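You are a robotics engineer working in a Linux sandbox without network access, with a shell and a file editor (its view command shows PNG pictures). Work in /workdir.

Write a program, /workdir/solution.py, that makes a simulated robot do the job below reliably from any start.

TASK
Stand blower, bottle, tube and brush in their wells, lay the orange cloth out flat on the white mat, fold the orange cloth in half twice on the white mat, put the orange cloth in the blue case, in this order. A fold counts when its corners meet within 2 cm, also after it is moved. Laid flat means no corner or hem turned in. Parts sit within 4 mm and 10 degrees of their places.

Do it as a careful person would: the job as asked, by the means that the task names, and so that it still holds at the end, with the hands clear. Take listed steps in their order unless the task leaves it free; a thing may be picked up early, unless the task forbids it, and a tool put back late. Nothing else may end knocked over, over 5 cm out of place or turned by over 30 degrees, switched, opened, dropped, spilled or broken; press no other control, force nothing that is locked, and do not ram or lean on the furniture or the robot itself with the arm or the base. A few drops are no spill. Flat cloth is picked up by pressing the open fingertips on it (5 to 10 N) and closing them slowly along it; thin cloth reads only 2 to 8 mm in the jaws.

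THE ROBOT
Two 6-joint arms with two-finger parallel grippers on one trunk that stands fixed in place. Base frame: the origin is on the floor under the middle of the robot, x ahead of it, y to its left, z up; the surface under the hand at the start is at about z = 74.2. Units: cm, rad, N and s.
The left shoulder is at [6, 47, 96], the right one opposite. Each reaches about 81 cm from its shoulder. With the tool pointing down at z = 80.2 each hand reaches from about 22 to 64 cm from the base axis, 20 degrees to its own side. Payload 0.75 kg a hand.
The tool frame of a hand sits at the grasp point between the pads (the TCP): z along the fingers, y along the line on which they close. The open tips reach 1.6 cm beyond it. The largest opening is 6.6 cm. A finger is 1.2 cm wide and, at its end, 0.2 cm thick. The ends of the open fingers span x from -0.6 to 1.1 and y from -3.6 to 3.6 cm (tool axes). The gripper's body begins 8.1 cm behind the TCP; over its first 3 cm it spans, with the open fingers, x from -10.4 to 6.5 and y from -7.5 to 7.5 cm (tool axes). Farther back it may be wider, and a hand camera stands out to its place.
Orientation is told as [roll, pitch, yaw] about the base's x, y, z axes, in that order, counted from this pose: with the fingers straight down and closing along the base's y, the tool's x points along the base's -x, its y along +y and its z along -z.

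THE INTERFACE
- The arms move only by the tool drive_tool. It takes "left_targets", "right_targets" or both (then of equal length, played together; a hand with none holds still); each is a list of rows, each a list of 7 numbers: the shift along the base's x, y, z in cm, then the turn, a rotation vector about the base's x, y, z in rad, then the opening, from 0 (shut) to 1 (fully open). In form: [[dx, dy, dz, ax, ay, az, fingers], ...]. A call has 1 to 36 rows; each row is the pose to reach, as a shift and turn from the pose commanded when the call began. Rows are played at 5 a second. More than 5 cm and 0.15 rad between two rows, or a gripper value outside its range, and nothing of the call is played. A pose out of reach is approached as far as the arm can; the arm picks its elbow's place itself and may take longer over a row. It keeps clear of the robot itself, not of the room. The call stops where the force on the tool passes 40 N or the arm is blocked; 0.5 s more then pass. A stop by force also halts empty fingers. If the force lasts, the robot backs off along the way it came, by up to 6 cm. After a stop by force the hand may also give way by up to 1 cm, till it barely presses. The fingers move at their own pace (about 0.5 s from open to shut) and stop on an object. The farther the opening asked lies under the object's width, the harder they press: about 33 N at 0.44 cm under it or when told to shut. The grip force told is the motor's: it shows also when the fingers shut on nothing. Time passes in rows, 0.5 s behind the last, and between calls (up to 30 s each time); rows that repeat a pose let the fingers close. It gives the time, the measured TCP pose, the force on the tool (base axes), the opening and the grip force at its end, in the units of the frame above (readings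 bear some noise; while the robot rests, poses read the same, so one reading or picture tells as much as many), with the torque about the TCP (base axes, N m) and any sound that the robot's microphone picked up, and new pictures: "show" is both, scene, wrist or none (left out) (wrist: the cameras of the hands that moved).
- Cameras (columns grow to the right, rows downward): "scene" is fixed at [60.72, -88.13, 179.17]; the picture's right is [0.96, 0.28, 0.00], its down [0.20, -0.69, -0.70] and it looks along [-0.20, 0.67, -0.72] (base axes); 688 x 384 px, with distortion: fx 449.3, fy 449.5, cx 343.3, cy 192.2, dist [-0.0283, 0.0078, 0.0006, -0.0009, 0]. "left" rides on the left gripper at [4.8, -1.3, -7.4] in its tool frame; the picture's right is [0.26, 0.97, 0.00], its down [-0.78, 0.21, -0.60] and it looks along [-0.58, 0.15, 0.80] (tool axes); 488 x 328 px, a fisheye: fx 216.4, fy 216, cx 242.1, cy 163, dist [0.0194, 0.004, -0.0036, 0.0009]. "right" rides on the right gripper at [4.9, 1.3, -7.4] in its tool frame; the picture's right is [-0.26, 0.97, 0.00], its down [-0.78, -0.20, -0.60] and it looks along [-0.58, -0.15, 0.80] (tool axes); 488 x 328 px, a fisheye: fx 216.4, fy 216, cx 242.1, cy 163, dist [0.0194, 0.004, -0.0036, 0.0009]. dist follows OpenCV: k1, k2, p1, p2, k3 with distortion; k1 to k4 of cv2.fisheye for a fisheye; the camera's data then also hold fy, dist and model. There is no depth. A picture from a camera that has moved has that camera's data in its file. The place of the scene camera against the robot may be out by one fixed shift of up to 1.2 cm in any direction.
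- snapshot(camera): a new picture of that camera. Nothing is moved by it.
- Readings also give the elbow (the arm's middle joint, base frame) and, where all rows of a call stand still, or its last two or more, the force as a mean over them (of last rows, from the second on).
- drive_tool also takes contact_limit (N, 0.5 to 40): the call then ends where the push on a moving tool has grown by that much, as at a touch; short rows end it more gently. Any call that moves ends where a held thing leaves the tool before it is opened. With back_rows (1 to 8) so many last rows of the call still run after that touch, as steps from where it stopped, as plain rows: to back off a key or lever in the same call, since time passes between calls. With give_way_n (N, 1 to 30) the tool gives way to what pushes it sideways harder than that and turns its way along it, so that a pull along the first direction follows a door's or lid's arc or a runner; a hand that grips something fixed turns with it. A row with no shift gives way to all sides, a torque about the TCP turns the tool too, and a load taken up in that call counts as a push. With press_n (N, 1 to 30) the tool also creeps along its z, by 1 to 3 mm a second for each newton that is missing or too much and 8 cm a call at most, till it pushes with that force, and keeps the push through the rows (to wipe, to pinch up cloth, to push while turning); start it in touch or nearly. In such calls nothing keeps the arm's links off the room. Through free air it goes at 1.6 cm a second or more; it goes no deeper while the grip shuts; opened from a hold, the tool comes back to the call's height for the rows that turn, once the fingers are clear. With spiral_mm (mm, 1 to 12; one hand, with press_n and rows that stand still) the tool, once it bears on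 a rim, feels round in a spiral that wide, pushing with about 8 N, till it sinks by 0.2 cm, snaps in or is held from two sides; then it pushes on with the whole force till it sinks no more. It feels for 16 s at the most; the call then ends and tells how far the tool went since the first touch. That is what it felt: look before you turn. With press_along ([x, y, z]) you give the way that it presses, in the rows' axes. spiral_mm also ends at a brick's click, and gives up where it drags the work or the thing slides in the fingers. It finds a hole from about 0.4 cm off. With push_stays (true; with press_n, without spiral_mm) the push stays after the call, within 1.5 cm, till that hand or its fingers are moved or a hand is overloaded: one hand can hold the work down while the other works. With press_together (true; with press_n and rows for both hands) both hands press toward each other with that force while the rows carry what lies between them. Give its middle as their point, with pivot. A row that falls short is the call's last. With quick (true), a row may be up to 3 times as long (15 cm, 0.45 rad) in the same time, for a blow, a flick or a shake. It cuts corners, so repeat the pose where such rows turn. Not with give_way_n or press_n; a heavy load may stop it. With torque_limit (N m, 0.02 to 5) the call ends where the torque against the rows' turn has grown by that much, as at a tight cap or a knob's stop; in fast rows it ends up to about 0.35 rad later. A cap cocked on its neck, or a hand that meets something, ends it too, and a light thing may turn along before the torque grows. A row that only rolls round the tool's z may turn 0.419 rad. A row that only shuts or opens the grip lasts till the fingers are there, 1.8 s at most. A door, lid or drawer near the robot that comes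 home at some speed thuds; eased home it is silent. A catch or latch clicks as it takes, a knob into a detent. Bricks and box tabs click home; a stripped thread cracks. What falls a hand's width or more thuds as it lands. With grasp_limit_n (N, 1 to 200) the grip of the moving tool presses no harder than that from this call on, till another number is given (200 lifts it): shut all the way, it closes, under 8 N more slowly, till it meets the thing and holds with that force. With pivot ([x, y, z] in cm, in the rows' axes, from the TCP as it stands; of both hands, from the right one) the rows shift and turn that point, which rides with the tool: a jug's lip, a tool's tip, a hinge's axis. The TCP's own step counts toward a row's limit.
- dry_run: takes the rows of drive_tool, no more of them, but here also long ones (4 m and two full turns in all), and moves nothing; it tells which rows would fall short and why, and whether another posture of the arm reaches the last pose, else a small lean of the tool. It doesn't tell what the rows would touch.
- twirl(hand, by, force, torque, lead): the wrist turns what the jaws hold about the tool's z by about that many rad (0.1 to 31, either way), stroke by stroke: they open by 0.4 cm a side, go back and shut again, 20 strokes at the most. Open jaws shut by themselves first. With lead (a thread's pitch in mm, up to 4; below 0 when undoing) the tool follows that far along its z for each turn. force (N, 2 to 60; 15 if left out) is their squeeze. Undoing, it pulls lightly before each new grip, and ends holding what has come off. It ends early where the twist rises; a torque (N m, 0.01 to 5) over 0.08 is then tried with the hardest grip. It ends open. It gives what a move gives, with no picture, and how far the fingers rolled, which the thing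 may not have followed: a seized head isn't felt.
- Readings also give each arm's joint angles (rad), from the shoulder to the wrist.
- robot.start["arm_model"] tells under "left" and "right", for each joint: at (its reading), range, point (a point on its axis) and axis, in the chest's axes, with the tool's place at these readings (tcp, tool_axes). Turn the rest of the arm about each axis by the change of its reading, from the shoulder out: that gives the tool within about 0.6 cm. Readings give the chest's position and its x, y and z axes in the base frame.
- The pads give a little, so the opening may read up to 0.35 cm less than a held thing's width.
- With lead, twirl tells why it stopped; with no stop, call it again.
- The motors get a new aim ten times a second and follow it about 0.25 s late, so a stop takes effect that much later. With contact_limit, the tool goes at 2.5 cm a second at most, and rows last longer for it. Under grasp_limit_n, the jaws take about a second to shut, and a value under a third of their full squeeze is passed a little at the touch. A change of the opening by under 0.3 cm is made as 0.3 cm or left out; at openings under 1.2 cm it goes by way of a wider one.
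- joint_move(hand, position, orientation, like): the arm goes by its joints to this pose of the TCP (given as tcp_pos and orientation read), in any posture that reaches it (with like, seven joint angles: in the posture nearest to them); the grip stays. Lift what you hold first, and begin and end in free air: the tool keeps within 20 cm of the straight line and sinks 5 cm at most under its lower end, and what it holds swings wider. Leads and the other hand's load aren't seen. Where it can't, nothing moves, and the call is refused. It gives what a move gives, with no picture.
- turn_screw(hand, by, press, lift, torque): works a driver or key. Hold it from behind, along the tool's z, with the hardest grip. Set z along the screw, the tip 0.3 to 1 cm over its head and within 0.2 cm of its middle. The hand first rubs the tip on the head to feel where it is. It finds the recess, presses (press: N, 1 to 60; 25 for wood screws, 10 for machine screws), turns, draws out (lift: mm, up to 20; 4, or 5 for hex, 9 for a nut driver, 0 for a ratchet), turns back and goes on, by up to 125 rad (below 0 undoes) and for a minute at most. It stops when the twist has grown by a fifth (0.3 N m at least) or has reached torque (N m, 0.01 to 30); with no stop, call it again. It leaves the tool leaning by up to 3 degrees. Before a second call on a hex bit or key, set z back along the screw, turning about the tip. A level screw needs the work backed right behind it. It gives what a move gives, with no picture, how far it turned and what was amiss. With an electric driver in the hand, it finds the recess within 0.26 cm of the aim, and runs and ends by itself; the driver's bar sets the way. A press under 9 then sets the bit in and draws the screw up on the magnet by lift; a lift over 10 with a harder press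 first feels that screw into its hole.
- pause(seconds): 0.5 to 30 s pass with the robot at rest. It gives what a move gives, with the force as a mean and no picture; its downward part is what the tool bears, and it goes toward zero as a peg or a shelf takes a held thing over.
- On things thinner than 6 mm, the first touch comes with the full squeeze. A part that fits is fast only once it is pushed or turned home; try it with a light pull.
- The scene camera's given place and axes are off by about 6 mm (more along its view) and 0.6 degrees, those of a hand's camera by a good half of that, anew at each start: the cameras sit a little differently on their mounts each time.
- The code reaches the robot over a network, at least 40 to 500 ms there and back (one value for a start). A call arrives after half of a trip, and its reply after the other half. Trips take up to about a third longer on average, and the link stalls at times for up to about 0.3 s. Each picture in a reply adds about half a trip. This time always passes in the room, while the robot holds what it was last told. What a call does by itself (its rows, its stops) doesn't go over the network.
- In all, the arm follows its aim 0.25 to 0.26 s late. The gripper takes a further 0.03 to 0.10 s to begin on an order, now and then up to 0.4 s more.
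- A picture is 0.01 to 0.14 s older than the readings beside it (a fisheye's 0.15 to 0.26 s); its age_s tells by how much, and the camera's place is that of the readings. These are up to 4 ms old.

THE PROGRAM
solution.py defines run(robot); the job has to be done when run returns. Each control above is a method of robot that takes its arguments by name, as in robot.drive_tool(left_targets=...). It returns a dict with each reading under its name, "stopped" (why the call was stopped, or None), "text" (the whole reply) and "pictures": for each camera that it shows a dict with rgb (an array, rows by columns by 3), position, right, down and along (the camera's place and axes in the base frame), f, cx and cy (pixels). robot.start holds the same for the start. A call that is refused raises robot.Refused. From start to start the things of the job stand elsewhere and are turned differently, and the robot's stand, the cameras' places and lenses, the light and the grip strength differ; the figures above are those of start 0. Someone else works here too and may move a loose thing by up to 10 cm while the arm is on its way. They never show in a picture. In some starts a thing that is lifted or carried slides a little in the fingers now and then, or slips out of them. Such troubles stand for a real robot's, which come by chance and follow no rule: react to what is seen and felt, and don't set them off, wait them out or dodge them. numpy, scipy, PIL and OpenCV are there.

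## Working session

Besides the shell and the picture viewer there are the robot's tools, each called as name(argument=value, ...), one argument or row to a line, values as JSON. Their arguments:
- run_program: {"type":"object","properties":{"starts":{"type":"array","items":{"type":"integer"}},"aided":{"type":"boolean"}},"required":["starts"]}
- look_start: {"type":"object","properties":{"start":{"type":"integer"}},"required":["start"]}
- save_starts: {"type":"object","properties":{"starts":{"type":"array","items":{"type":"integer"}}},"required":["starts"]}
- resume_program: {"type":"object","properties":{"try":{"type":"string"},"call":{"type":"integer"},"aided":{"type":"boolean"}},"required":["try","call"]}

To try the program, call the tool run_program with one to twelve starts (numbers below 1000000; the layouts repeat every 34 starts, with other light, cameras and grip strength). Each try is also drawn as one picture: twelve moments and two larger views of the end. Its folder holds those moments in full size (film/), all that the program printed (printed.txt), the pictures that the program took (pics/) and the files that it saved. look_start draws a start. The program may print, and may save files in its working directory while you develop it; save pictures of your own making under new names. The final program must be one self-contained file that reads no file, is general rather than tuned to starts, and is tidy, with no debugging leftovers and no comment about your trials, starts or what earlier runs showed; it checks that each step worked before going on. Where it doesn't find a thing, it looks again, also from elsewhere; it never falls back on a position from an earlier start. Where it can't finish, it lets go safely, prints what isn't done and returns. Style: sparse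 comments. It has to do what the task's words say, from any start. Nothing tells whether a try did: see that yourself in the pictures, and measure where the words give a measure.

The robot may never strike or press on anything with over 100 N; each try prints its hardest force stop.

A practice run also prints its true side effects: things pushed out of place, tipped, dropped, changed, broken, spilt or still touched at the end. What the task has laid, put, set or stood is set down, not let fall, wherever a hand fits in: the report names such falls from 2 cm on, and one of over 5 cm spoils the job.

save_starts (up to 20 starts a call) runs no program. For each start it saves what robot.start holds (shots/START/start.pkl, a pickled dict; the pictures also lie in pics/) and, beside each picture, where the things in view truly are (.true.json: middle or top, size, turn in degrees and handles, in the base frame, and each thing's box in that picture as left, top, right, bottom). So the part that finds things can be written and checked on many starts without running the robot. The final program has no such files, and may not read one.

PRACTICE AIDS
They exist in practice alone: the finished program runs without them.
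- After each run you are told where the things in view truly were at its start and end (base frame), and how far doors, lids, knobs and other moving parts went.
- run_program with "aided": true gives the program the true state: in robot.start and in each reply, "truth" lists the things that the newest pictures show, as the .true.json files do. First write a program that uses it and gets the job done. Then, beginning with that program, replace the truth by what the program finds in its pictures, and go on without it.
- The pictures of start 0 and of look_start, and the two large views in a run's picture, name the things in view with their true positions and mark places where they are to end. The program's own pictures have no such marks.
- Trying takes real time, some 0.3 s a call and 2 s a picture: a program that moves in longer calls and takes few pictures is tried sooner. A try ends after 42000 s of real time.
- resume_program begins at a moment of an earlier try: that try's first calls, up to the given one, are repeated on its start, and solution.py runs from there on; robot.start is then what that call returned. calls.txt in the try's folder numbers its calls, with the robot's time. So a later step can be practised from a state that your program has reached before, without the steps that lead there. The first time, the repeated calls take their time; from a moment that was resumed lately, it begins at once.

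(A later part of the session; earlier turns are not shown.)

View /workdir/v/a.png

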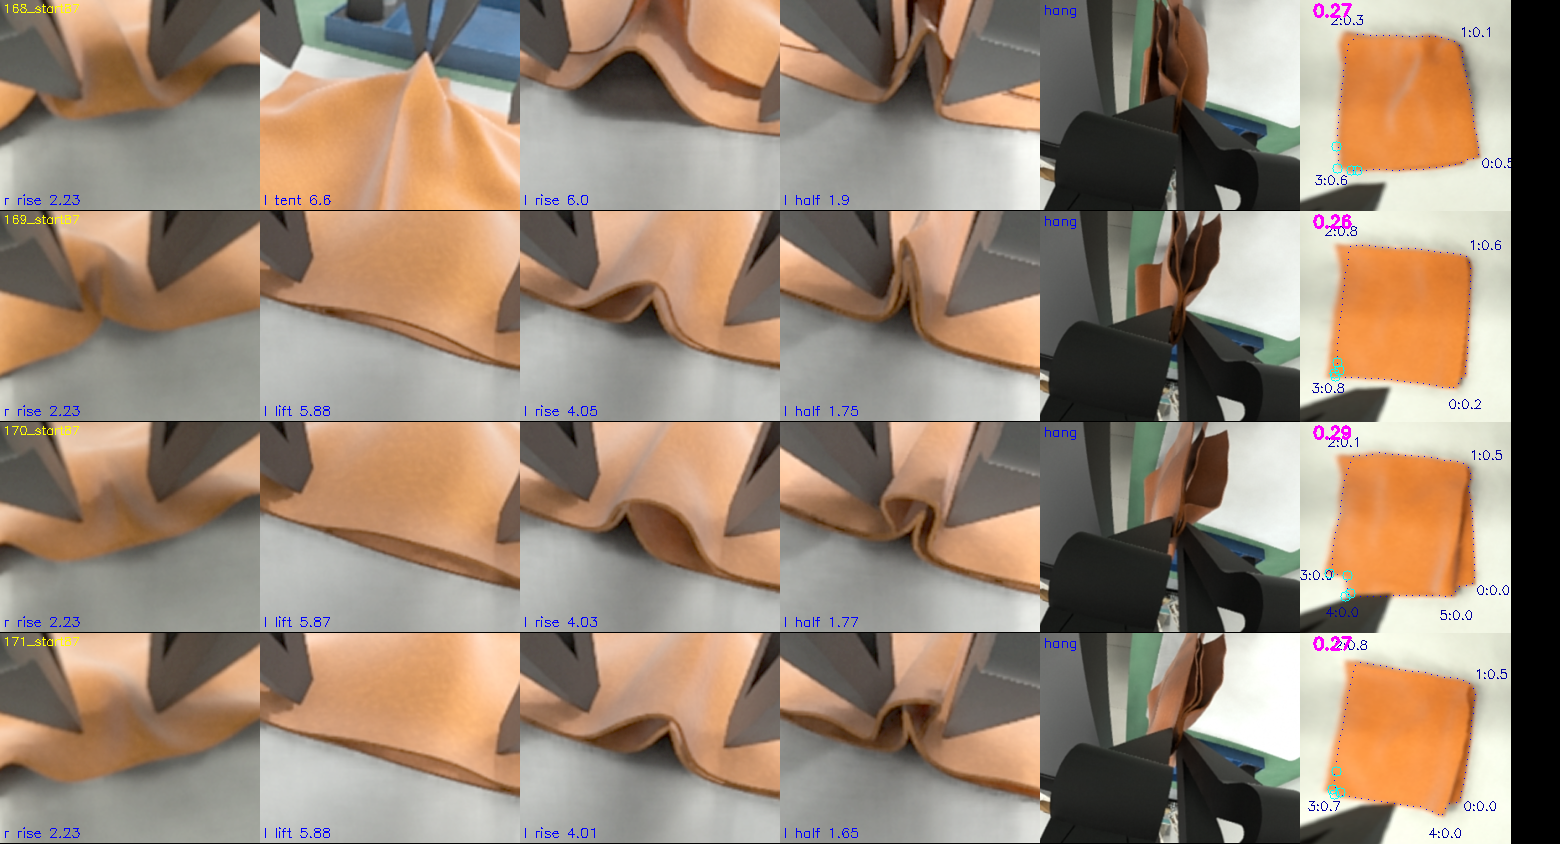

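```bash
cd /workdir && python3 - <<'E'
from ed import *
sub('e68.py',"ridge(c,R,o0,press,2.2,1.0,(200,),0)","gath(c,[R],press,0,6); sl(c,'right',o0); near(c,'shut',R)")
sub('e68.py',"w=(6.0,4.6),stop=4.0,rise=.7,press=7,ins=(1.5,1.5)","w=(6.0,3.6),stop=4.0,rise=.9,press=6,ins=(1.8,1.0)")
sub('e68.py',"lift=3,sq=(200,),tent=0","lift=6,sq=(200,),tent=1")
sub('src/f_cloth.py',"""            if all(abs(tilt[arm]) < 0.014 + 0.15 * abs(grip.slope) and norm(miss[arm]) < (0.4 if grip.width else 1.0) for arm, grip in grips.items()):""",
"""            if all(abs(tilt[arm]) < 0.014 + 0.15 * abs(grip.slope) and norm(miss[arm]) < within for arm, grip in grips.items()):""")
sub('src/f_cloth.py',"def touch_down(self, grips, press):","def touch_down(self, grips, press, within=1.0):")
sub('src/f_cloth.py',"""thickness=0.07):
        self.touch_down(grips, press)""","""thickness=0.07, within=0.4):
        self.touch_down(grips, press, within)""")
sub('e68.py',"if tent else G,press)","if tent else G,press,.25)")
E
./build.sh e68.py; echo '[{},{"w":[6.0,4.4],"lift":8,"rise":1.5},{"ins":[1.8,0.7],"lift":4.5}]' > queue.json
```

```text
(no output)
```

resume_program(
  try="147_start87",
  call=380,
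  aided=true,
)

```text
start 87: the program ran to its end; ended at 641 s after 29 calls; force stops 0; side effects: none; picture: runs/172_start87/film.png
truly, at the start (base frame, cm): black air blower middle [51.4, 39.2, 79.4], turned -174.0 degrees; white spray bottle middle [42.5, 44.8, 79.1], turned 87.0 degrees; yellow swab tube middle [43.1, 33.6, 78.2], turned -69.0 degrees; red keyboard brush middle [61.8, 29.5, 78.6], turned -78.0 degrees; orange cloth middle [31.5, 41.8, 76.1], its own corners [[27.1, 40.1, 74.1], [35.9, 37.2, 74.1], [32.4, 35.3, 82.7], [29.9, 56.0, 74.3]], 22% lying open; white mat top [43.5, 6.0, 74.2], turned -90.0 degrees; blue case top [37.0, -27.5, 74.4], turned -90.0 degrees; blue case middle [40.2, -27.5, 75.5], turned -90.0 degrees
truly, at the end (base frame, cm): black air blower middle [51.6, -19.5, 79.8], turned 100.0 degrees; white spray bottle middle [51.5, -25.9, 79.5], turned 16.0 degrees; yellow swab tube middle [51.6, -31.3, 78.6], turned -112.0 degrees; red keyboard brush middle [51.6, -36.1, 79.0], turned -122.0 degrees; orange cloth middle [40.8, 2.7, 74.6], its own corners [[33.8, 9.1, 74.4], [34.7, 9.4, 74.3], [33.4, 9.8, 75.4], [33.3, 9.7, 74.5]], 25% lying open; white mat top [43.5, 6.0, 74.2], turned -90.0 degrees; blue case top [37.0, -27.5, 74.4], turned -90.0 degrees; blue case middle [40.2, -27.5, 75.5], turned -90.0 degrees
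```

resume_program(
  try="147_start87",
  call=380,
  aided=true,
)

```text
start 87: the program ran to its end; ended at 653 s after 31 calls; force stops 0; side effects: none; picture: runs/173_start87/film.png
truly, at the start (base frame, cm): black air blower middle [51.4, 39.2, 79.4], turned -174.0 degrees; white spray bottle middle [42.5, 44.8, 79.1], turned 87.0 degrees; yellow swab tube middle [43.1, 33.6, 78.2], turned -69.0 degrees; red keyboard brush middle [61.8, 29.5, 78.6], turned -78.0 degrees; orange cloth middle [31.5, 41.8, 76.1], its own corners [[27.1, 40.1, 74.1], [35.9, 37.2, 74.1], [32.4, 35.3, 82.7], [29.9, 56.0, 74.3]], 22% lying open; white mat top [43.5, 6.0, 74.2], turned -90.0 degrees; blue case top [37.0, -27.5, 74.4], turned -90.0 degrees; blue case middle [40.2, -27.5, 75.5], turned -90.0 degrees
truly, at the end (base frame, cm): black air blower middle [51.6, -19.5, 79.8], turned 100.0 degrees; white spray bottle middle [51.5, -25.9, 79.5], turned 16.0 degrees; yellow swab tube middle [51.6, -31.3, 78.6], turned -112.0 degrees; red keyboard brush middle [51.6, -36.1, 79.0], turned -122.0 degrees; orange cloth middle [41.2, 3.8, 74.8], its own corners [[37.1, 10.1, 74.3], [39.0, 8.2, 74.3], [35.2, 11.5, 76.7], [36.1, 10.9, 74.3]], 26% lying open; white mat top [43.5, 6.0, 74.2], turned -90.0 degrees; blue case top [37.0, -27.5, 74.4], turned -90.0 degrees; blue case middle [40.2, -27.5, 75.5], turned -90.0 degrees
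```

resume_program(
  try="147_start87",
  call=380,
  aided=true,
)

```text
start 87: the program ran to its end; ended at 627 s after 21 calls; force stops 0; side effects: none; picture: runs/174_start87/film.png
truly, at the start (base frame, cm): black air blower middle [51.4, 39.2, 79.4], turned -174.0 degrees; white spray bottle middle [42.5, 44.8, 79.1], turned 87.0 degrees; yellow swab tube middle [43.1, 33.6, 78.2], turned -69.0 degrees; red keyboard brush middle [61.8, 29.5, 78.6], turned -78.0 degrees; orange cloth middle [31.5, 41.8, 76.1], its own corners [[27.1, 40.1, 74.1], [35.9, 37.2, 74.1], [32.4, 35.3, 82.7], [29.9, 56.0, 74.3]], 22% lying open; white mat top [43.5, 6.0, 74.2], turned -90.0 degrees; blue case top [37.0, -27.5, 74.4], turned -90.0 degrees; blue case middle [40.2, -27.5, 75.5], turned -90.0 degrees
truly, at the end (base frame, cm): black air blower middle [51.6, -19.5, 79.8], turned 100.0 degrees; white spray bottle middle [51.5, -25.9, 79.5], turned 16.0 degrees; yellow swab tube middle [51.6, -31.3, 78.6], turned -112.0 degrees; red keyboard brush middle [51.6, -36.1, 79.0], turned -122.0 degrees; orange cloth middle [40.8, 1.7, 74.4], its own corners [[55.3, 8.0, 74.3], [55.5, 7.7, 74.4], [26.0, 8.5, 75.2], [26.0, 8.5, 74.5]], 49% lying open; white mat top [43.5, 6.0, 74.2], turned -90.0 degrees; blue case top [37.0, -27.5, 74.4], turned -90.0 degrees; blue case middle [40.2, -27.5, 75.5], turned -90.0 degrees
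FAILED Lost('the cloth has slipped')
```

```bash
cd /workdir; ./show.sh 172 173 174
```

```text
== runs/172_start87
SEEN 0 VARIANT {}
  down [ 0.35  0.22 -0.56 74.72  9.2 ]
  down [-0.17  0.07  0.18 74.72  8.2 ]
  on       dx [0. 0. 0. 0.] dy [0. 0. 0. 0.] [(6.6, 0.1), (3.59, 0.0)] x [-0.14  0.13] z [11.6   0.52]
  right    dx [0.1 0.1 0.3 0.1] dy [-0.1 -0.1 -1.1 -0.9] [(6.6, 0.1), (0.15, 31.8)] x [-0.14  0.44] z [11.6   0.52]
  lift     dx [-0.5 -0.5  1.   0.8] dy [-2.3 -2.3 -2.6 -2.3] [(6.6, 0.2), (0.14, 30.5)] x [-0.14 -0.1 ] z [11.6   5.47]
  rise     dx [-0.5 -0.5  1.   0.9] dy [-2.3 -2.3 -2.7 -2.4] [(6.0, 0.0), (0.14, 31.0)] x [ 0.01 -0.07] z [0.77 5.49]
  half     dx [-0.7 -0.7  1.9  1.6] dy [-2.4 -2.3 -2.3 -2.1] [(1.62, 0.4), (0.14, 30.7)] x [ 0.19 -0.07] z [0.83 5.49]
  sq 200   dx [-1.2 -1.3  1.9  1.7] dy [-2.1 -2.  -2.2 -2. ] [(0.37, 34.0), (0.14, 31.0)] x [ 0.25 -0.07] z [0.83 5.49]
  hang     0:(-16.0 3.4 3.2) 1:(-15.3 3.6 3.7) 2:(-18.9 4.1 3.8) 3:(-17.8 4.0 3.1) max 3.6 [0.37, 0.14] L (-16.7 2.9 16.8) top 92.5
  down     0:(-9.6 3.2 0.2) 1:(-8.6 3.3 0.1) 2:(-10.2 4.3 1.1) 3:(-10.3 4.1 0.2) max 2.1 [0.37, 0.14] L (3.0 2.5 1.6) top 77.2
  FOLDED   0:(-9.7 3.1 0.2) 1:(-8.8 3.4 0.1) 2:(-10.1 3.8 1.2) 3:(-10.2 3.7 0.3) max 1.7 [1.97, 1.94] L (4.9 2.6 7.7) top 77.0
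== runs/173_start87
SEEN 0 VARIANT {'w': [6.0, 4.4], 'lift': 8, 'rise': 1.5}
  down [ 0.18  0.28 -0.2  74.78  8.3 ]
  down [ 0.33  0.2  -0.78 74.83  8.6 ]
  down [-0.09 -0.03  0.05 74.76  8.9 ]
  on       dx [0. 0. 0. 0.] dy [0. 0. 0. 0.] [(6.6, 0.0), (4.35, 0.0)] x [-0.19  0.21] z [11.77  0.56]
  right    dx [-0.1 -0.1  0.3  0.2] dy [-0.8 -0.9 -1.2 -1.1] [(6.6, 0.1), (0.37, 4.1)] x [-0.19  0.66] z [11.77  0.6 ]
  lift     dx [-2.2 -2.3  2.9  2.7] dy [-3.9 -4.  -3.2 -3.1] [(6.6, 0.0), (0.17, 32.8)] x [-0.19  0.05] z [11.77  7.88]
  rise     dx [-2.2 -2.3  2.9  2.7] dy [-3.9 -4.  -3.2 -3.1] [(6.0, 0.1), (0.17, 33.4)] x [0.23 0.01] z [1.48 7.88]
  half     dx [-2.3 -2.8  2.9  2.7] dy [-4.  -3.8 -3.2 -3.1] [(1.8, 0.2), (0.17, 33.3)] x [0.16 0.01] z [1.34 7.88]
  sq 200   dx [-3.  -3.5  3.3  3.2] dy [-3.8 -3.6 -3.1 -3.1] [(0.36, 32.6), (0.17, 32.9)] x [-0.03  0.01] z [1.17 7.88]
  hang     0:(-12.6 2.6 6.4) 1:(-11.7 2.1 7.5) 2:(-18.2 6.2 7.4) 3:(-13.9 3.4 5.9) max 7.7 [0.36, 0.17] L (-16.7 2.5 17.1) top 95.0
  down     0:(-6.4 3.7 0.1) 1:(-4.3 1.7 0.1) 2:(-8.3 5.8 1.5) 3:(-6.9 4.7 0.1) max 5.9 [0.36, 0.17] L (2.8 2.9 1.1) top 78.7
  FOLDED   0:(-6.4 4.1 0.1) 1:(-4.5 2.2 0.1) 2:(-8.3 5.5 2.5) 3:(-7.4 4.9 0.1) max 5.6 [1.97, 1.96] L (5.1 2.9 7.8) top 76.7
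== runs/174_start87
SEEN 0 VARIANT {'ins': [1.8, 0.7], 'lift': 4.5}
  down [ 0.3   0.31 -0.26 74.71  8.5 ]
  down [-0.08 -0.02 -0.24 74.7   7.8 ]
  on       dx [0. 0. 0. 0.] dy [0. 0. 0. 0.] [(6.6, 0.0), (3.59, 0.1)] x [-0.19  0.22] z [11.77  0.5 ]
  right    dx [-0.1 -0.1  0.   0. ] dy [-0.4 -0.4  0.   0. ] [(6.6, 0.1), (0.0, 25.1)] x [-0.19  0.44] z [11.77  0.5 ]
  lift     dx [-0.1 -0.1  0.   0. ] dy [-0.7 -0.6  0.   0. ] [(6.6, 0.1), (0.0, 25.0)] x [-0.19 -0.06] z [11.77  3.98]
  rise     dx [-0.1 -0.1  0.   0. ] dy [-0.7 -0.6  0.   0. ] [(6.0, 0.1), (0.0, 24.7)] x [-0.09 -0.06] z [0.72 3.98]
  half     dx [-0.1 -0.1  0.   0. ] dy [-0.7 -0.6  0.   0. ] [(1.8, 0.1), (0.0, 25.1)] x [ 0.01 -0.06] z [0.83 3.98]
  sq 200   dx [-0.1 -0.1  0.   0. ] dy [-0.7 -0.6  0.   0. ] [(0.0, 26.0), (0.0, 24.2)] x [ 0.09 -0.06] z [0.85 3.98]
  draw None [0.0, 0.0]
FAILED 626.9 g((first,top,0),(end-20*W,top,1),rest=4); tell(c,'hang'); wide(c,'hang',L)
    ~~~~~^^^^^^^^^^^^^^^^^^^^^^^^^^^^^^^^^^^^^^^
  File "solution.py", line 2696, in along
                        ~~~~~~^^^^^^^^^^^^^^^^^^^^^^^^^^^^^^^^^^^^^^^^^^^^^^^^^^^^^^^^^^^^^^^^^^^^^^^^^^^^^^^^^^^^^^^^^^^^^^^^^^^^^^^^^^^^^^^^^^^^^^^^^^^^^^
  File "solution.py", line 1769, in draw
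    raise Lost("the cloth has slipped")
<run_path>.Lost: the cloth has slipped
```

View /workdir/v/a.png

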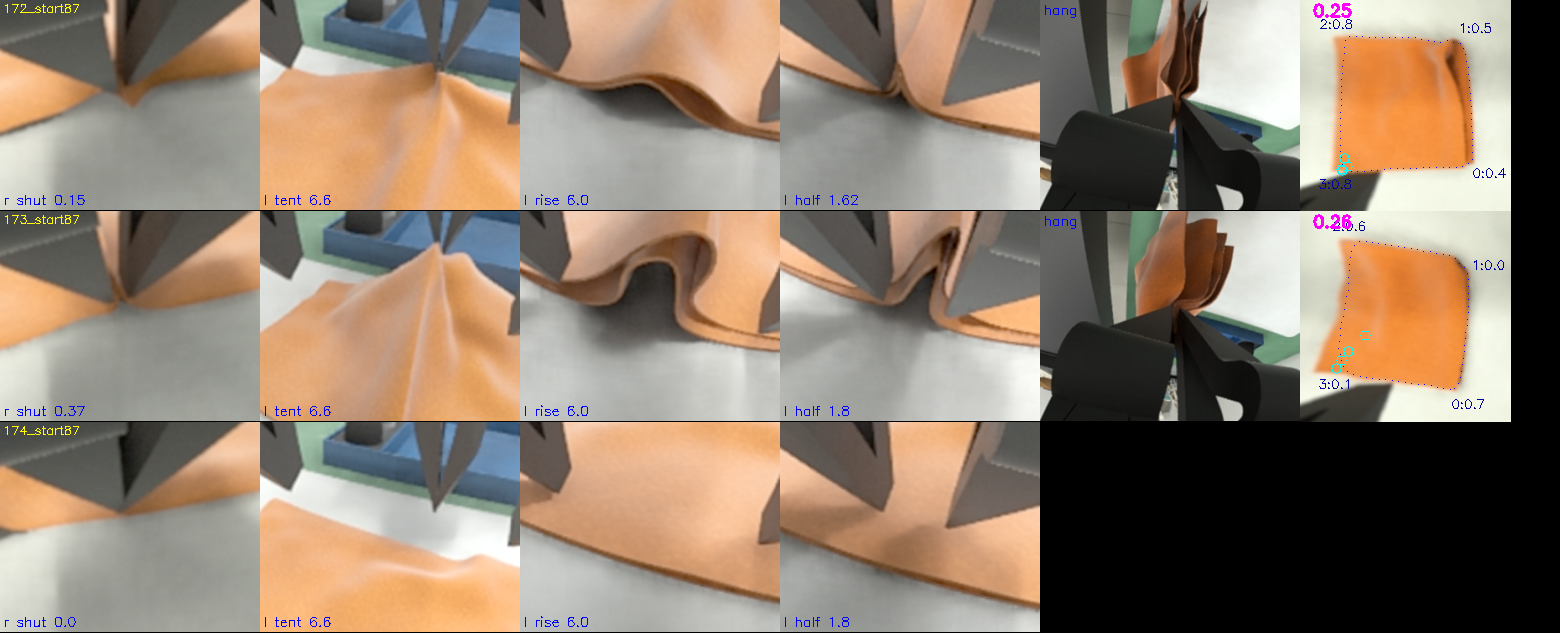

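```bash
cd /workdir && python3 - <<'E'
from ed import *
sub('e68.py',"gath(c,[R],press,0,6); sl(c,'right',o0); near(c,'shut',R)","gath(c,[R],press,0,6); sl(c,'right',o0)")
sub('e68.py',"w=(6.0,3.6),stop=4.0,rise=.9,press=6,ins=(1.8,1.0)","w=(6.0,4.6),stop=4.2,rise=1.25,press=6,ins=(1.6,1.6)")
sub('e68.py',"lift=6,sq=(200,),tent=1","lift=3,sq=(6,200),tent=0")
sub('e68.py',"    else: near(c,'lift',L)\n","")
sub('e68.py',"    first=(c.left.tip+","    c.draw({a:[(at_height(a.tip,MAT_Z+4),g.closing)] for a,g in G.items()},leans={a:g.lean for a,g in G.items()},step=1); sl(c,'up',o0); SNAPS.extend(cv2.resize(c.look(a).rgb,(260,175),interpolation=cv2.INTER_AREA) for a in G)\n    first=(c.left.tip+")
E
./build.sh e68.py; echo '[{"shift":[-0.35,-0.2]},{"shift":[0,-0.2]},{"shift":[0.4,0]}]' > queue.json
```

```text
(no output)
```

resume_program(
  try="147_start87",
  call=380,
  aided=true,
)

```text
start 87: the program ran to its end; ended at 657 s after 33 calls; force stops 0; side effects: none; picture: runs/175_start87/film.png
truly, at the start (base frame, cm): black air blower middle [51.4, 39.2, 79.4], turned -174.0 degrees; white spray bottle middle [42.5, 44.8, 79.1], turned 87.0 degrees; yellow swab tube middle [43.1, 33.6, 78.2], turned -69.0 degrees; red keyboard brush middle [61.8, 29.5, 78.6], turned -78.0 degrees; orange cloth middle [31.5, 41.8, 76.1], its own corners [[27.1, 40.1, 74.1], [35.9, 37.2, 74.1], [32.4, 35.3, 82.7], [29.9, 56.0, 74.3]], 22% lying open; white mat top [43.5, 6.0, 74.2], turned -90.0 degrees; blue case top [37.0, -27.5, 74.4], turned -90.0 degrees; blue case middle [40.2, -27.5, 75.5], turned -90.0 degrees
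truly, at the end (base frame, cm): black air blower middle [51.6, -19.5, 79.8], turned 100.0 degrees; white spray bottle middle [51.5, -25.9, 79.5], turned 16.0 degrees; yellow swab tube middle [51.6, -31.3, 78.6], turned -112.0 degrees; red keyboard brush middle [51.6, -36.1, 79.0], turned -122.0 degrees; orange cloth middle [41.3, 3.2, 74.6], its own corners [[31.9, 8.9, 74.3], [35.3, 10.1, 74.3], [35.7, 10.8, 75.4], [34.6, 10.3, 74.6]], 29% lying open; white mat top [43.5, 6.0, 74.2], turned -90.0 degrees; blue case top [37.0, -27.5, 74.4], turned -90.0 degrees; blue case middle [40.2, -27.5, 75.5], turned -90.0 degrees
```

resume_program(
  try="147_start87",
  call=380,
  aided=true,
)

```text
start 87: the program ran to its end; ended at 647 s after 31 calls; force stops 0; side effects: none; picture: runs/176_start87/film.png
truly, at the start (base frame, cm): black air blower middle [51.4, 39.2, 79.4], turned -174.0 degrees; white spray bottle middle [42.5, 44.8, 79.1], turned 87.0 degrees; yellow swab tube middle [43.1, 33.6, 78.2], turned -69.0 degrees; red keyboard brush middle [61.8, 29.5, 78.6], turned -78.0 degrees; orange cloth middle [31.5, 41.8, 76.1], its own corners [[27.1, 40.1, 74.1], [35.9, 37.2, 74.1], [32.4, 35.3, 82.7], [29.9, 56.0, 74.3]], 22% lying open; white mat top [43.5, 6.0, 74.2], turned -90.0 degrees; blue case top [37.0, -27.5, 74.4], turned -90.0 degrees; blue case middle [40.2, -27.5, 75.5], turned -90.0 degrees
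truly, at the end (base frame, cm): black air blower middle [51.6, -19.5, 79.8], turned 100.0 degrees; white spray bottle middle [51.5, -25.9, 79.5], turned 16.0 degrees; yellow swab tube middle [51.6, -31.3, 78.6], turned -112.0 degrees; red keyboard brush middle [51.6, -36.1, 79.0], turned -122.0 degrees; orange cloth middle [40.6, 3.3, 74.7], its own corners [[34.7, 10.6, 74.5], [35.1, 10.4, 74.3], [34.5, 11.4, 75.3], [33.6, 11.0, 74.7]], 27% lying open; white mat top [43.5, 6.0, 74.2], turned -90.0 degrees; blue case top [37.0, -27.5, 74.4], turned -90.0 degrees; blue case middle [40.2, -27.5, 75.5], turned -90.0 degrees
```

resume_program(
  try="147_start87",
  call=380,
  aided=true,
)

```text
start 87: the program ran to its end; ended at 654 s after 36 calls; force stops 0; side effects: none; picture: runs/177_start87/film.png
truly, at the start (base frame, cm): black air blower middle [51.4, 39.2, 79.4], turned -174.0 degrees; white spray bottle middle [42.5, 44.8, 79.1], turned 87.0 degrees; yellow swab tube middle [43.1, 33.6, 78.2], turned -69.0 degrees; red keyboard brush middle [61.8, 29.5, 78.6], turned -78.0 degrees; orange cloth middle [31.5, 41.8, 76.1], its own corners [[27.1, 40.1, 74.1], [35.9, 37.2, 74.1], [32.4, 35.3, 82.7], [29.9, 56.0, 74.3]], 22% lying open; white mat top [43.5, 6.0, 74.2], turned -90.0 degrees; blue case top [37.0, -27.5, 74.4], turned -90.0 degrees; blue case middle [40.2, -27.5, 75.5], turned -90.0 degrees
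truly, at the end (base frame, cm): black air blower middle [51.6, -19.5, 79.8], turned 100.0 degrees; white spray bottle middle [51.5, -25.9, 79.5], turned 16.0 degrees; yellow swab tube middle [51.6, -31.3, 78.6], turned -112.0 degrees; red keyboard brush middle [51.6, -36.1, 79.0], turned -122.0 degrees; orange cloth middle [39.7, -0.8, 74.9], its own corners [[29.9, -10.7, 74.3], [34.8, 8.9, 74.3], [34.1, 9.7, 74.9], [29.1, -2.0, 75.5]], 38% lying open; white mat top [43.5, 6.0, 74.2], turned -90.0 degrees; blue case top [37.0, -27.5, 74.4], turned -90.0 degrees; blue case middle [40.2, -27.5, 75.5], turned -90.0 degrees
```

```bash
cd /workdir; ./show.sh 175 176 177
```

```text
== runs/175_start87
SEEN 0 VARIANT {'shift': [-0.35, -0.2]}
  down [ 0.18 -0.2   0.49 74.79 10.  ] [ 0.08  0.26 -0.11 74.69  7.6 ]
  down [ 0.13  0.02  0.08 74.83  9.3 ] [ 0.33  0.09 -0.35 74.71  9.4 ]
  down [-0.1  -0.05 -0.16 74.79  9.2 ] [-0.39 -0.17 -0.04 74.71 10.2 ]
  on       dx [0. 0. 0. 0.] dy [0. 0. 0. 0.] [(5.88, 0.3), (4.56, 0.0)] x [-0.55 -0.45] z [0.59 0.51]
  right    dx [0.1 0.1 0.3 0.2] dy [-1.7 -1.7 -1.6 -1.3] [(5.88, 0.1), (0.63, 6.7)] x [-0.55 -0.39] z [0.6  0.54]
  lift     dx [ 0.  -0.2  0.4  0.3] dy [-2.2 -2.3 -2.  -1.7] [(5.87, 0.1), (0.31, 33.1)] x [-0.53 -0.76] z [0.66 2.89]
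  rise     dx [-0.5 -0.8  1.1  0.9] dy [-2.  -2.  -1.6 -1.3] [(4.25, 0.0), (0.31, 32.4)] x [-0.48 -0.81] z [1.23 2.82]
  half     dx [-0.5 -1.1  1.8  1.5] dy [-2.  -1.8 -1.  -0.8] [(1.77, 0.0), (0.31, 32.7)] x [-0.37 -0.81] z [1.28 2.82]
  sq 6     dx [-0.5 -1.2  2.1  1.7] dy [-2.  -1.8 -0.8 -0.7] [(1.21, 7.6), (0.31, 33.3)] x [-0.25 -0.81] z [1.33 2.82]
  sq 200   dx [-0.5 -1.3  2.4  2.1] dy [-2.  -1.6 -0.6 -0.4] [(0.87, 33.4), (0.31, 32.6)] x [-0.31 -0.81] z [1.26 2.82]
  up       dx [-0.7 -2.7  3.1  3. ] dy [-1.9 -0.5 -0.2  0. ] [(0.54, 22.6), (0.31, 32.9)] x [-0.61 -0.72] z [3.86 3.97]
  hang     0:(-13.6 2.3 1.3) 1:(-13.7 3.8 4.5) 2:(-18.4 4.3 5.5) 3:(-18.0 3.2 3.9) max 6.7 [0.54, 0.31] L (-16.5 2.2 17.3) top 92.9
  down     0:(-11.6 3.0 0.1) 1:(-8.1 4.1 0.1) 2:(-7.9 5.2 1.1) 3:(-8.8 4.6 0.3) max 4.4 [0.54, 0.31] L (3.0 2.3 1.5) top 77.1
  FOLDED   0:(-11.6 2.9 0.1) 1:(-8.2 4.1 0.1) 2:(-7.8 4.8 1.2) 3:(-8.9 4.3 0.4) max 4.4 [2.02, 2.01] L (5.0 2.6 7.7) top 76.5
== runs/176_start87
SEEN 0 VARIANT {'shift': [0, -0.2]}
  down [ 0.22 -0.21  0.35 74.88  7.5 ] [ 0.34  0.43 -0.71 74.82  8.  ]
  down [ 0.08  0.06  0.03 74.72  9.6 ] [ 0.06 -0.07 -0.14 74.8   9.  ]
  on       dx [0. 0. 0. 0.] dy [0. 0. 0. 0.] [(5.88, 0.0), (4.56, 0.1)] x [0.03 0.05] z [0.52 0.6 ]
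  right    dx [0.2 0.2 0.3 0.1] dy [-1.4 -1.4 -1.3 -0.9] [(5.88, 0.1), (0.26, 33.0)] x [0.03 0.29] z [0.53 0.52]
  lift     dx [0.1 0.  0.3 0.1] dy [-1.9 -2.  -1.2 -0.9] [(5.87, 0.2), (0.19, 33.5)] x [ 0.09 -0.14] z [0.59 2.41]
  rise     dx [-0.5 -0.7  1.3  1.1] dy [-1.6 -1.7 -0.6 -0.3] [(4.22, 0.0), (0.19, 33.0)] x [ 0.24 -0.17] z [1.37 2.39]
  half     dx [-0.5 -0.8  1.4  1.1] dy [-1.6 -1.6 -0.5 -0.3] [(1.8, 0.0), (0.19, 32.9)] x [ 0.23 -0.17] z [1.34 2.39]
  sq 6     dx [-1.  -1.3  1.8  1.6] dy [-1.3 -1.2 -0.3 -0.1] [(0.39, 6.9), (0.19, 32.5)] x [ 0.24 -0.17] z [1.35 2.39]
  sq 200   dx [-1.  -1.3  1.8  1.6] dy [-1.3 -1.2 -0.3 -0.1] [(0.31, 32.9), (0.19, 33.4)] x [ 0.24 -0.17] z [1.32 2.39]
  up       dx [-1.9 -2.1  2.2  2. ] dy [-0.7 -0.7 -0.3 -0.1] [(0.31, 32.7), (0.19, 32.8)] x [ 0.   -0.14] z [3.89 4.17]
  hang     0:(-16.2 3.5 2.9) 1:(-15.9 3.6 3.7) 2:(-19.2 3.8 3.9) 3:(-18.1 3.6 2.8) max 3.3 [0.31, 0.19] L (-16.6 2.4 17.3) top 92.6
  down     0:(-8.7 4.5 0.3) 1:(-8.3 4.3 0.1) 2:(-9.6 5.2 1.2) 3:(-9.9 5.0 0.5) max 1.9 [0.31, 0.19] L (3.2 2.3 1.6) top 76.8
  FOLDED   0:(-8.8 4.6 0.3) 1:(-8.4 4.4 0.1) 2:(-9.0 5.4 1.1) 3:(-9.9 5.0 0.5) max 1.7 [1.99, 2.02] L (5.0 2.7 7.5) top 76.2
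== runs/177_start87
SEEN 0 VARIANT {'shift': [0.4, 0]}
  down [ 0.1  -0.13  0.33 74.81  8.1 ] [ 0.07  0.32 -0.21 74.82  7.2 ]
  down [ 0.18 -0.12  0.05 74.84  8.7 ] [ 0.29 -0.07 -0.06 74.73  8.7 ]
  down [ 0.14  0.04  0.34 74.76  8.4 ] [ 0.07  0.1  -0.66 74.77  8.  ]
  on       dx [0. 0. 0. 0.] dy [0. 0. 0. 0.] [(5.9, 0.0), (4.57, 0.0)] x [0.24 0.  ] z [0.56 0.57]
  right    dx [0.1 0.  0.2 0.1] dy [-1.1 -1.1 -1.7 -1.5] [(5.9, 0.1), (0.36, 33.4)] x [ 0.24 -0.03] z [0.56 0.59]
  lift     dx [-0.2 -0.3  0.4  0.2] dy [-1.8 -1.9 -2.  -1.7] [(5.88, 0.0), (0.2, 33.1)] x [ 0.3  -0.54] z [0.63 2.41]
  rise     dx [-1.  -1.1  1.2  1.1] dy [-1.4 -1.4 -1.2 -0.9] [(4.23, 0.0), (0.2, 32.4)] x [ 0.38 -0.57] z [1.18 2.38]
  half     dx [-1.  -1.3  1.3  1.1] dy [-1.4 -1.2 -1.1 -0.9] [(1.84, 0.1), (0.2, 32.3)] x [ 0.54 -0.57] z [1.28 2.38]
  sq 6     dx [-1.  -1.3  1.8  1.1] dy [-1.4 -1.2 -0.7 -0.9] [(0.24, 15.5), (0.2, 33.3)] x [ 0.57 -0.57] z [1.26 2.38]
  sq 200   dx [-1.  -1.3  1.8  1.1] dy [-1.4 -1.2 -0.7 -0.9] [(0.24, 15.6), (0.2, 33.4)] x [ 0.57 -0.57] z [1.26 2.38]
  up       dx [-1.3 -2.   2.1  1.5] dy [-1.5 -0.9 -0.9 -1.1] [(0.24, 15.5), (0.2, 33.1)] x [ 0.13 -0.52] z [3.79 4.  ]
  hang     0:(-13.9 -13.6 0.1) 1:(-15.0 2.0 3.9) 2:(-18.7 2.7 3.9) 3:(-16.9 -7.1 0.1) max 17.4 [0.24, 0.2] L (-16.2 2.3 17.3) top 93.0
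  down     0:(-13.5 -16.6 0.1) 1:(-8.7 3.1 0.1) 2:(-9.9 4.0 0.6) 3:(-15.1 -8.0 1.4) max 20.9 [0.26, 0.2] L (3.5 2.4 1.5) top 77.2
  FOLDED   0:(-13.6 -16.7 0.1) 1:(-8.7 2.9 0.1) 2:(-9.4 3.7 0.7) 3:(-14.4 -8.0 1.3) max 20.8 [1.99, 2.01] L (5.1 2.6 7.7) top 77.1
```

View /workdir/v/a.png

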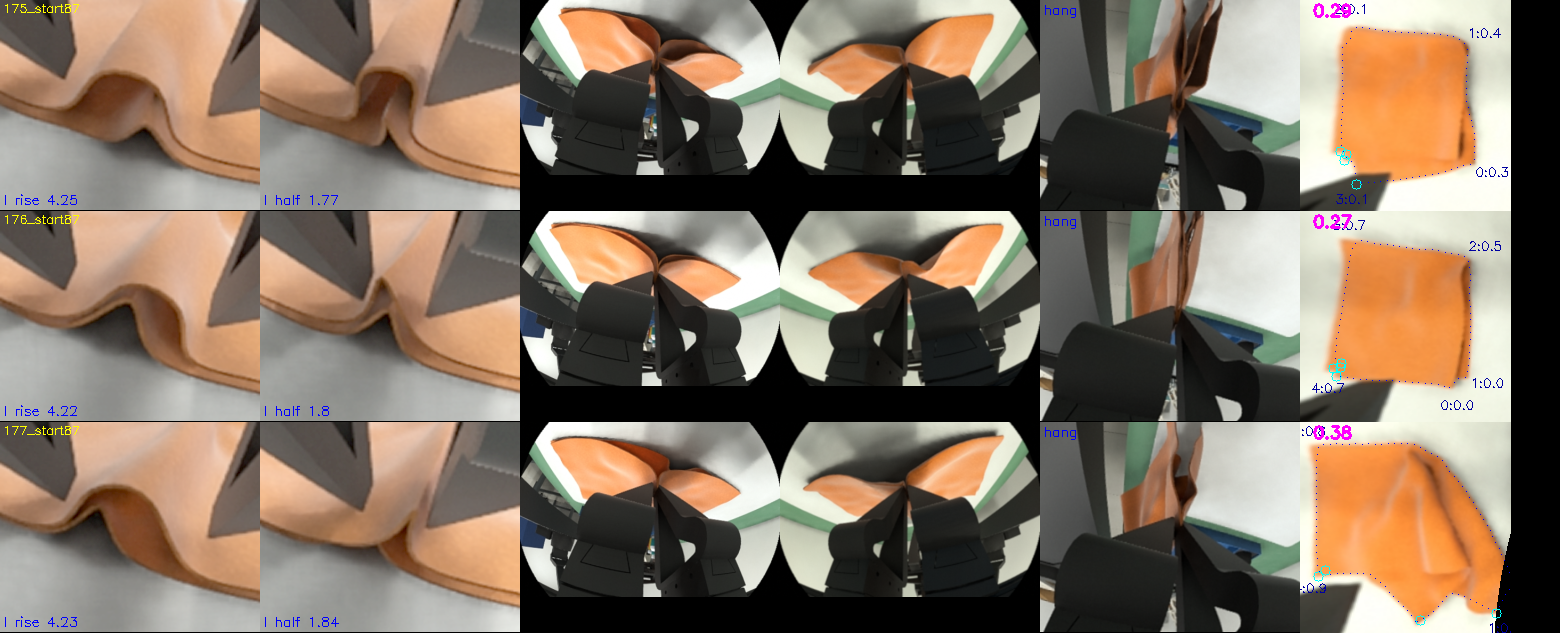

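```bash
cd /workdir && cat > t22.py <<'E'
from lib import *
c=restore(Job,None,'runs/116_start87/packed')
print(c.left.limits)
for a in c.arms:
  for x,y in ((24,9),(32,9),(40.5,9),(47,9),(50,4),(57,4),(35,14)):
    y-=12*(a.side<0)
    out=[]
    for l in (.55,.7,.8,.9,.95):
        g=Grip(np.array([x,y,0.]),np.pi/2-a.side*np.pi/2,6,lean=-l*a.side*np.array([0,1.,0]))
        pose=a.leaning(g.point,g.closing,g.lean[None])[0]; q=a.inverse(*pose)
        out.append(None if q is None else q[3:].round(2))
    print(a.name,x,y,*out)
E
python3 t22.py; sed -n 1,22p src/d_items.py; sed -n 135,146p src/d_items.py
```

```text
[[-3.05  3.05]
 [-1.82  1.22]
 [ 0.03  3.11]
 [-3.05  3.05]
 [-1.83  2.2 ]
 [-3.05  3.05]]
left 24 9 [ 1.56  0.32 -2.17] [ 2.03  0.49 -2.69] [ 2.17  0.63 -2.86] None None
left 32 9 [ 1.12  0.42 -1.87] [ 1.58  0.52 -2.36] [ 1.77  0.62 -2.58] [ 1.89  0.74 -2.74] [ 1.93  0.8  -2.8 ]
left 40.5 9 [ 0.82  0.58 -1.66] [ 1.19  0.61 -2.05] [ 1.39  0.67 -2.27] [ 1.54  0.75 -2.44] [ 1.6   0.8  -2.51]
left 47 9 [ 0.67  0.72 -1.55] [ 0.97  0.72 -1.85] [ 1.16  0.75 -2.04] [ 1.31  0.81 -2.21] [ 1.38  0.84 -2.28]
left 50 4 [ 0.54  0.84 -1.34] [ 0.82  0.78 -1.61] [ 1.01  0.78 -1.79] [ 1.19  0.81 -1.97] [ 1.27  0.83 -2.05]
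left 57 4 None None None None None
left 35 14 [ 1.1   0.49 -2.  ] [ 1.46  0.59 -2.4 ] [ 1.61  0.69 -2.59] [ 1.71  0.8  -2.72] [ 1.75  0.86 -2.78]
right 24 -3 [ 1.33  0.27 -1.75] [ 2.05  0.37 -2.49] [ 2.27  0.5  -2.74] [ 2.39  0.65 -2.89] [ 2.43  0.72 -2.94]
right 32 -3 [ 1.03  0.4  -1.58] [ 1.58  0.43 -2.16] [ 1.85  0.52 -2.44] [ 2.03  0.63 -2.64] [ 2.09  0.69 -2.71]
right 40.5 -3 [ 0.82  0.57 -1.46] [ 1.21  0.55 -1.87] [ 1.46  0.59 -2.12] [ 1.66  0.66 -2.33] [ 1.74  0.71 -2.41]
right 47 -3 [ 0.7   0.73 -1.38] [ 1.01  0.68 -1.69] [ 1.22  0.69 -1.9 ] [ 1.41  0.73 -2.09] [ 1.49  0.76 -2.17]
right 50 -8 [ 0.73  0.77 -1.5 ] [ 1.    0.75 -1.77] [ 1.18  0.77 -1.95] [ 1.34  0.81 -2.11] [ 1.41  0.84 -2.19]
right 57 -8 None [ 0.83  0.95 -1.57] [ 0.98  0.93 -1.71] [ 1.13  0.94 -1.85] None
right 35 2 [ 0.78  0.49 -1.29] [ 1.27  0.45 -1.79] [ 1.59  0.49 -2.12] [ 1.84  0.57 -2.38] [ 1.93  0.62 -2.48]


# ---------------------------------------------------------------- handling the items

PAD = np.array([0.26, 0.0, 0.6])
HAND_CORNERS = np.array([*itertools.product((-10.4, 6.5), (-7.5, 7.5), (-8.1, -12, -16, -20)), (7.5, 0, -6.5)])


class Lost(Trouble):
    """A thing is no longer where it was seen or held."""


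def hand_gap(pose, opening, balls):
    """How near the hand comes to balls given as rows of (x, y, z, radius)."""
    x, y, z = ((balls[:, :3] - pose[0]) @ pose[1]).T
    back, out = TIP[2] - z, np.abs(y) - opening / 2
    finger = np.max([np.abs(x - 0.26) - 0.5 - 0.3 * np.clip(back, 0, 6), -out, 0.9 * (out - 0.3 - 0.45 * np.maximum(back, 0)), -back], 0)
    body = np.max([x - 6.5, -10.4 - x, np.abs(y) - 7.5, z + 8.1], 0)
    camera = norm(np.c_[x - 5.2, y / 1.5, z + 8.5]) - 3
    return np.min(np.min([finger, body, camera], 0) - balls[:, 3], initial=9.0)


    def room(self, pose):
        """How far the hand's body keeps from the table, the case, the walls and the robot's stand."""
        corners = pose[0] + HAND_CORNERS @ pose[1].T
        x, y = self.mat.local(corners).T
        below = np.where(self.case.gap(corners) < 5, Case.RIM - 1.5, TABLE_Z) if self.case else Case.RIM
        stand = np.maximum(corners[:, 0] - STAND_X, corners[:, 2] - STAND_Z)
        return min(FAR_WALL - x.max(), SIDE_WALL - y.max(), np.min(corners[:, 2] - below), stand.min())

    def obstacles(self, but=None):
        return np.vstack([self.heap] + [item.spheres() for item in self.items if item is not but and item.foot is not None])

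    @staticmethod
```

```bash
cd /workdir && cat > e69.py <<'E'
def gath(c,G,press,to,rows=3,sq=200):
    for _ in range(3):
        if not c.bear_down({a:[(np.zeros(3),g) for g in np.r_[np.linspace(a.opening/6.6,to/6.6,rows+1)[1:],to/6.6]] for a in G},press,grasp_limit_n=sq): break
def sl(c,tag,o0):
    d=cc(c)-o0; log(f'  {tag:8} dx',d[:,0],'dy',d[:,1],[(a.opening,c.reading[a.name+'_grasp_force']) for a in c.arms],'x',np.array([a.tip[0] for a in c.arms])-o0[:,0].mean(),'z',np.array([a.tip[2] for a in c.arms])-MAT_Z)
def near(c,tag,a):
    v=c.look(a); x=175 if a.side>0 else 150
    im=cv2.resize(v.rgb[65:195,x:x+161][::-1,::-1],(260,210),interpolation=cv2.INTER_CUBIC); im=(255*(im/255.)**.6).astype(np.uint8)
    cv2.putText(im,f'{a.name[0]} {tag} {v.opening}',(3,204),0,.45,(0,0,255),1); SNAPS.append(im); sheet(SNAPS,'sheet.png',6,1)
def m2(c,o,w=(6.2,4.6),stop=2.0,rise=0,press=6,ins=(1.3,1.6),lean=(.88,.55),slack=.98,low=1.2,top=17,shift=(0,-.1),sweep=2,path=((18.4,14),(14,11),(4,4)),lift=3,sq=(6,15),out=0):
    L,R=c.arms; nr,fr,fl,nl=o.quad(); mids=(nl+fl)/2,(nr+fr)/2; across=unit(mids[0]-mids[1]); u=np.cross(across,UP); W=c.mat.R[:,0]
    G={a:Grip(m-i*a.side*across+s*u,bearing(across)-a.side*np.pi/2,wi,lean=-l*a.side*across) for a,m,i,s,wi,l in zip(c.arms,mids,ins,shift,w,lean)}
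    for a,g in G.items(): g.pose=a.leaning(g.point,g.closing,g.lean[None])[0]
    c.wary=False; c.move({a:[a.raised(g.pose,10)] for a,g in G.items()},step=3); c.touch_down(G,press,.45); o0=cc(c); sl(c,'on',o0); near(c,'on',L)
    gath(c,[R],press,0,6); sl(c,'right',o0); p,S=R.pose
    c.go(R,(p+lift*UP,S),step=1); sl(c,'lift',o0)
    gath(c,[L],press,4.5,3); c.go(R,(p+1*UP,S),step=1)
    gath(c,[L],press,stop,3); sl(c,'gather',o0); near(c,'gather',L)
    if rise:
        p,S=L.pose; p=p+(MAT_Z+rise-L.tip[2])*UP; c.go(L,(p+.5*UP,S),step=1); c.go(L,(p+out*across,S),step=1); sl(c,'rise',o0)
    for k in sq:
        if rise: c.fingers({L:0},5,grasp_limit_n=k)
        else: gath(c,[L],press,0,4,k); c.call('pause',seconds=1)
        sl(c,f'sq {k}',o0); near(c,'sq',L)
    first=(c.left.tip+c.right.tip)/2; end=c.mat.point(8,-3); offs={a:slack*at_height(a.tip-first,0.) for a in G}; t=wrap(np.pi/2-bearing(across))
    leans={a:rot(UP*t)@g.lean for a,g in G.items()}
    def along(*ps,**k): c.draw({a:[(at_height(p,MAT_Z+z)+rot(UP*s*t)@offs[a],g.closing+s*t) for p,z,s in ps] for a,g in G.items()},step=1.5,leans=leans,**k)
    along((first,top,0),(end-20*W,top,1),rest=4); tell(c,'hang'); wide(c,'hang',L)
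    along(*[(end-b*W,z,1) for b,z in list(path)+[(0,low)]]); tell(c,'down')
    c.release(dict.fromkeys(G,sweep*W),leans); tell(c,'FOLDED'); c.cloth_at=end-7*W
    o=c.see_cloth(27); SNAPS.append(draw_note(NOTES[-1],1,210,12,o)); sheet(SNAPS,'sheet.png',6)
def run(robot):
    e=Exp(robot,'/workdir/runs/116_start87/packed'); V.update(popq()); log('SEEN 0 VARIANT',V)
    def body(c):
        c.outline=o=Outline([c.look(a) for a in c.arms],c.mat.point(-3,-3))
        m2(c,o,**V)
    record(e.c,robot,body)
E
./build.sh e69.py; echo '[{"shift":[-0.45,-0.1]},{"shift":[-0.45,-0.1],"ins":[1.6,1.6],"rise":0.8,"out":1.0},{"shift":[0.4,-0.1]}]' > queue.json
```

```text
(no output)
```

resume_program(
  try="147_start87",
  call=380,
  aided=true,
)

```text
start 87: the program ran to its end; ended at 651 s after 30 calls; force stops 0; side effects: none; picture: runs/178_start87/film.png
truly, at the start (base frame, cm): black air blower middle [51.4, 39.2, 79.4], turned -174.0 degrees; white spray bottle middle [42.5, 44.8, 79.1], turned 87.0 degrees; yellow swab tube middle [43.1, 33.6, 78.2], turned -69.0 degrees; red keyboard brush middle [61.8, 29.5, 78.6], turned -78.0 degrees; orange cloth middle [31.5, 41.8, 76.1], its own corners [[27.1, 40.1, 74.1], [35.9, 37.2, 74.1], [32.4, 35.3, 82.7], [29.9, 56.0, 74.3]], 22% lying open; white mat top [43.5, 6.0, 74.2], turned -90.0 degrees; blue case top [37.0, -27.5, 74.4], turned -90.0 degrees; blue case middle [40.2, -27.5, 75.5], turned -90.0 degrees
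truly, at the end (base frame, cm): black air blower middle [51.6, -19.5, 79.8], turned 100.0 degrees; white spray bottle middle [51.5, -25.9, 79.5], turned 16.0 degrees; yellow swab tube middle [51.6, -31.3, 78.6], turned -112.0 degrees; red keyboard brush middle [51.6, -36.1, 79.0], turned -122.0 degrees; orange cloth middle [47.7, 2.6, 74.6], its own corners [[39.8, 8.5, 74.5], [40.3, 8.3, 74.3], [40.5, 9.5, 75.5], [40.5, 9.9, 74.4]], 28% lying open; white mat top [43.5, 6.0, 74.2], turned -90.0 degrees; blue case top [37.0, -27.5, 74.4], turned -90.0 degrees; blue case middle [40.2, -27.5, 75.5], turned -90.0 degrees
```

resume_program(
  try="147_start87",
  call=380,
  aided=true,
)

```text
start 87: the program ran to its end; ended at 646 s after 30 calls; force stops 0; side effects: none; picture: runs/179_start87/film.png
truly, at the start (base frame, cm): black air blower middle [51.4, 39.2, 79.4], turned -174.0 degrees; white spray bottle middle [42.5, 44.8, 79.1], turned 87.0 degrees; yellow swab tube middle [43.1, 33.6, 78.2], turned -69.0 degrees; red keyboard brush middle [61.8, 29.5, 78.6], turned -78.0 degrees; orange cloth middle [31.5, 41.8, 76.1], its own corners [[27.1, 40.1, 74.1], [35.9, 37.2, 74.1], [32.4, 35.3, 82.7], [29.9, 56.0, 74.3]], 22% lying open; white mat top [43.5, 6.0, 74.2], turned -90.0 degrees; blue case top [37.0, -27.5, 74.4], turned -90.0 degrees; blue case middle [40.2, -27.5, 75.5], turned -90.0 degrees
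truly, at the end (base frame, cm): black air blower middle [51.6, -19.5, 79.8], turned 100.0 degrees; white spray bottle middle [51.5, -25.9, 79.5], turned 16.0 degrees; yellow swab tube middle [51.6, -31.3, 78.6], turned -112.0 degrees; red keyboard brush middle [51.6, -36.1, 79.0], turned -122.0 degrees; orange cloth middle [46.6, 2.6, 74.9], its own corners [[39.8, 6.8, 74.5], [40.8, 9.2, 74.4], [41.6, 11.9, 74.8], [40.1, 10.8, 74.5]], 28% lying open; white mat top [43.5, 6.0, 74.2], turned -90.0 degrees; blue case top [37.0, -27.5, 74.4], turned -90.0 degrees; blue case middle [40.2, -27.5, 75.5], turned -90.0 degrees
```

resume_program(
  try="147_start87",
  call=380,
  aided=true,
)

```text
start 87: the program ran to its end; ended at 649 s after 29 calls; force stops 0; side effects: none; picture: runs/180_start87/film.png
truly, at the start (base frame, cm): black air blower middle [51.4, 39.2, 79.4], turned -174.0 degrees; white spray bottle middle [42.5, 44.8, 79.1], turned 87.0 degrees; yellow swab tube middle [43.1, 33.6, 78.2], turned -69.0 degrees; red keyboard brush middle [61.8, 29.5, 78.6], turned -78.0 degrees; orange cloth middle [31.5, 41.8, 76.1], its own corners [[27.1, 40.1, 74.1], [35.9, 37.2, 74.1], [32.4, 35.3, 82.7], [29.9, 56.0, 74.3]], 22% lying open; white mat top [43.5, 6.0, 74.2], turned -90.0 degrees; blue case top [37.0, -27.5, 74.4], turned -90.0 degrees; blue case middle [40.2, -27.5, 75.5], turned -90.0 degrees
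truly, at the end (base frame, cm): black air blower middle [51.6, -19.5, 79.8], turned 100.0 degrees; white spray bottle middle [51.5, -25.9, 79.5], turned 16.0 degrees; yellow swab tube middle [51.6, -31.3, 78.6], turned -112.0 degrees; red keyboard brush middle [51.6, -36.1, 79.0], turned -122.0 degrees; orange cloth middle [43.6, 0.9, 75.0], its own corners [[39.6, -1.4, 74.3], [40.8, 11.1, 74.3], [39.5, 11.6, 74.9], [31.9, -3.2, 75.5]], 33% lying open; white mat top [43.5, 6.0, 74.2], turned -90.0 degrees; blue case top [37.0, -27.5, 74.4], turned -90.0 degrees; blue case middle [40.2, -27.5, 75.5], turned -90.0 degrees
```

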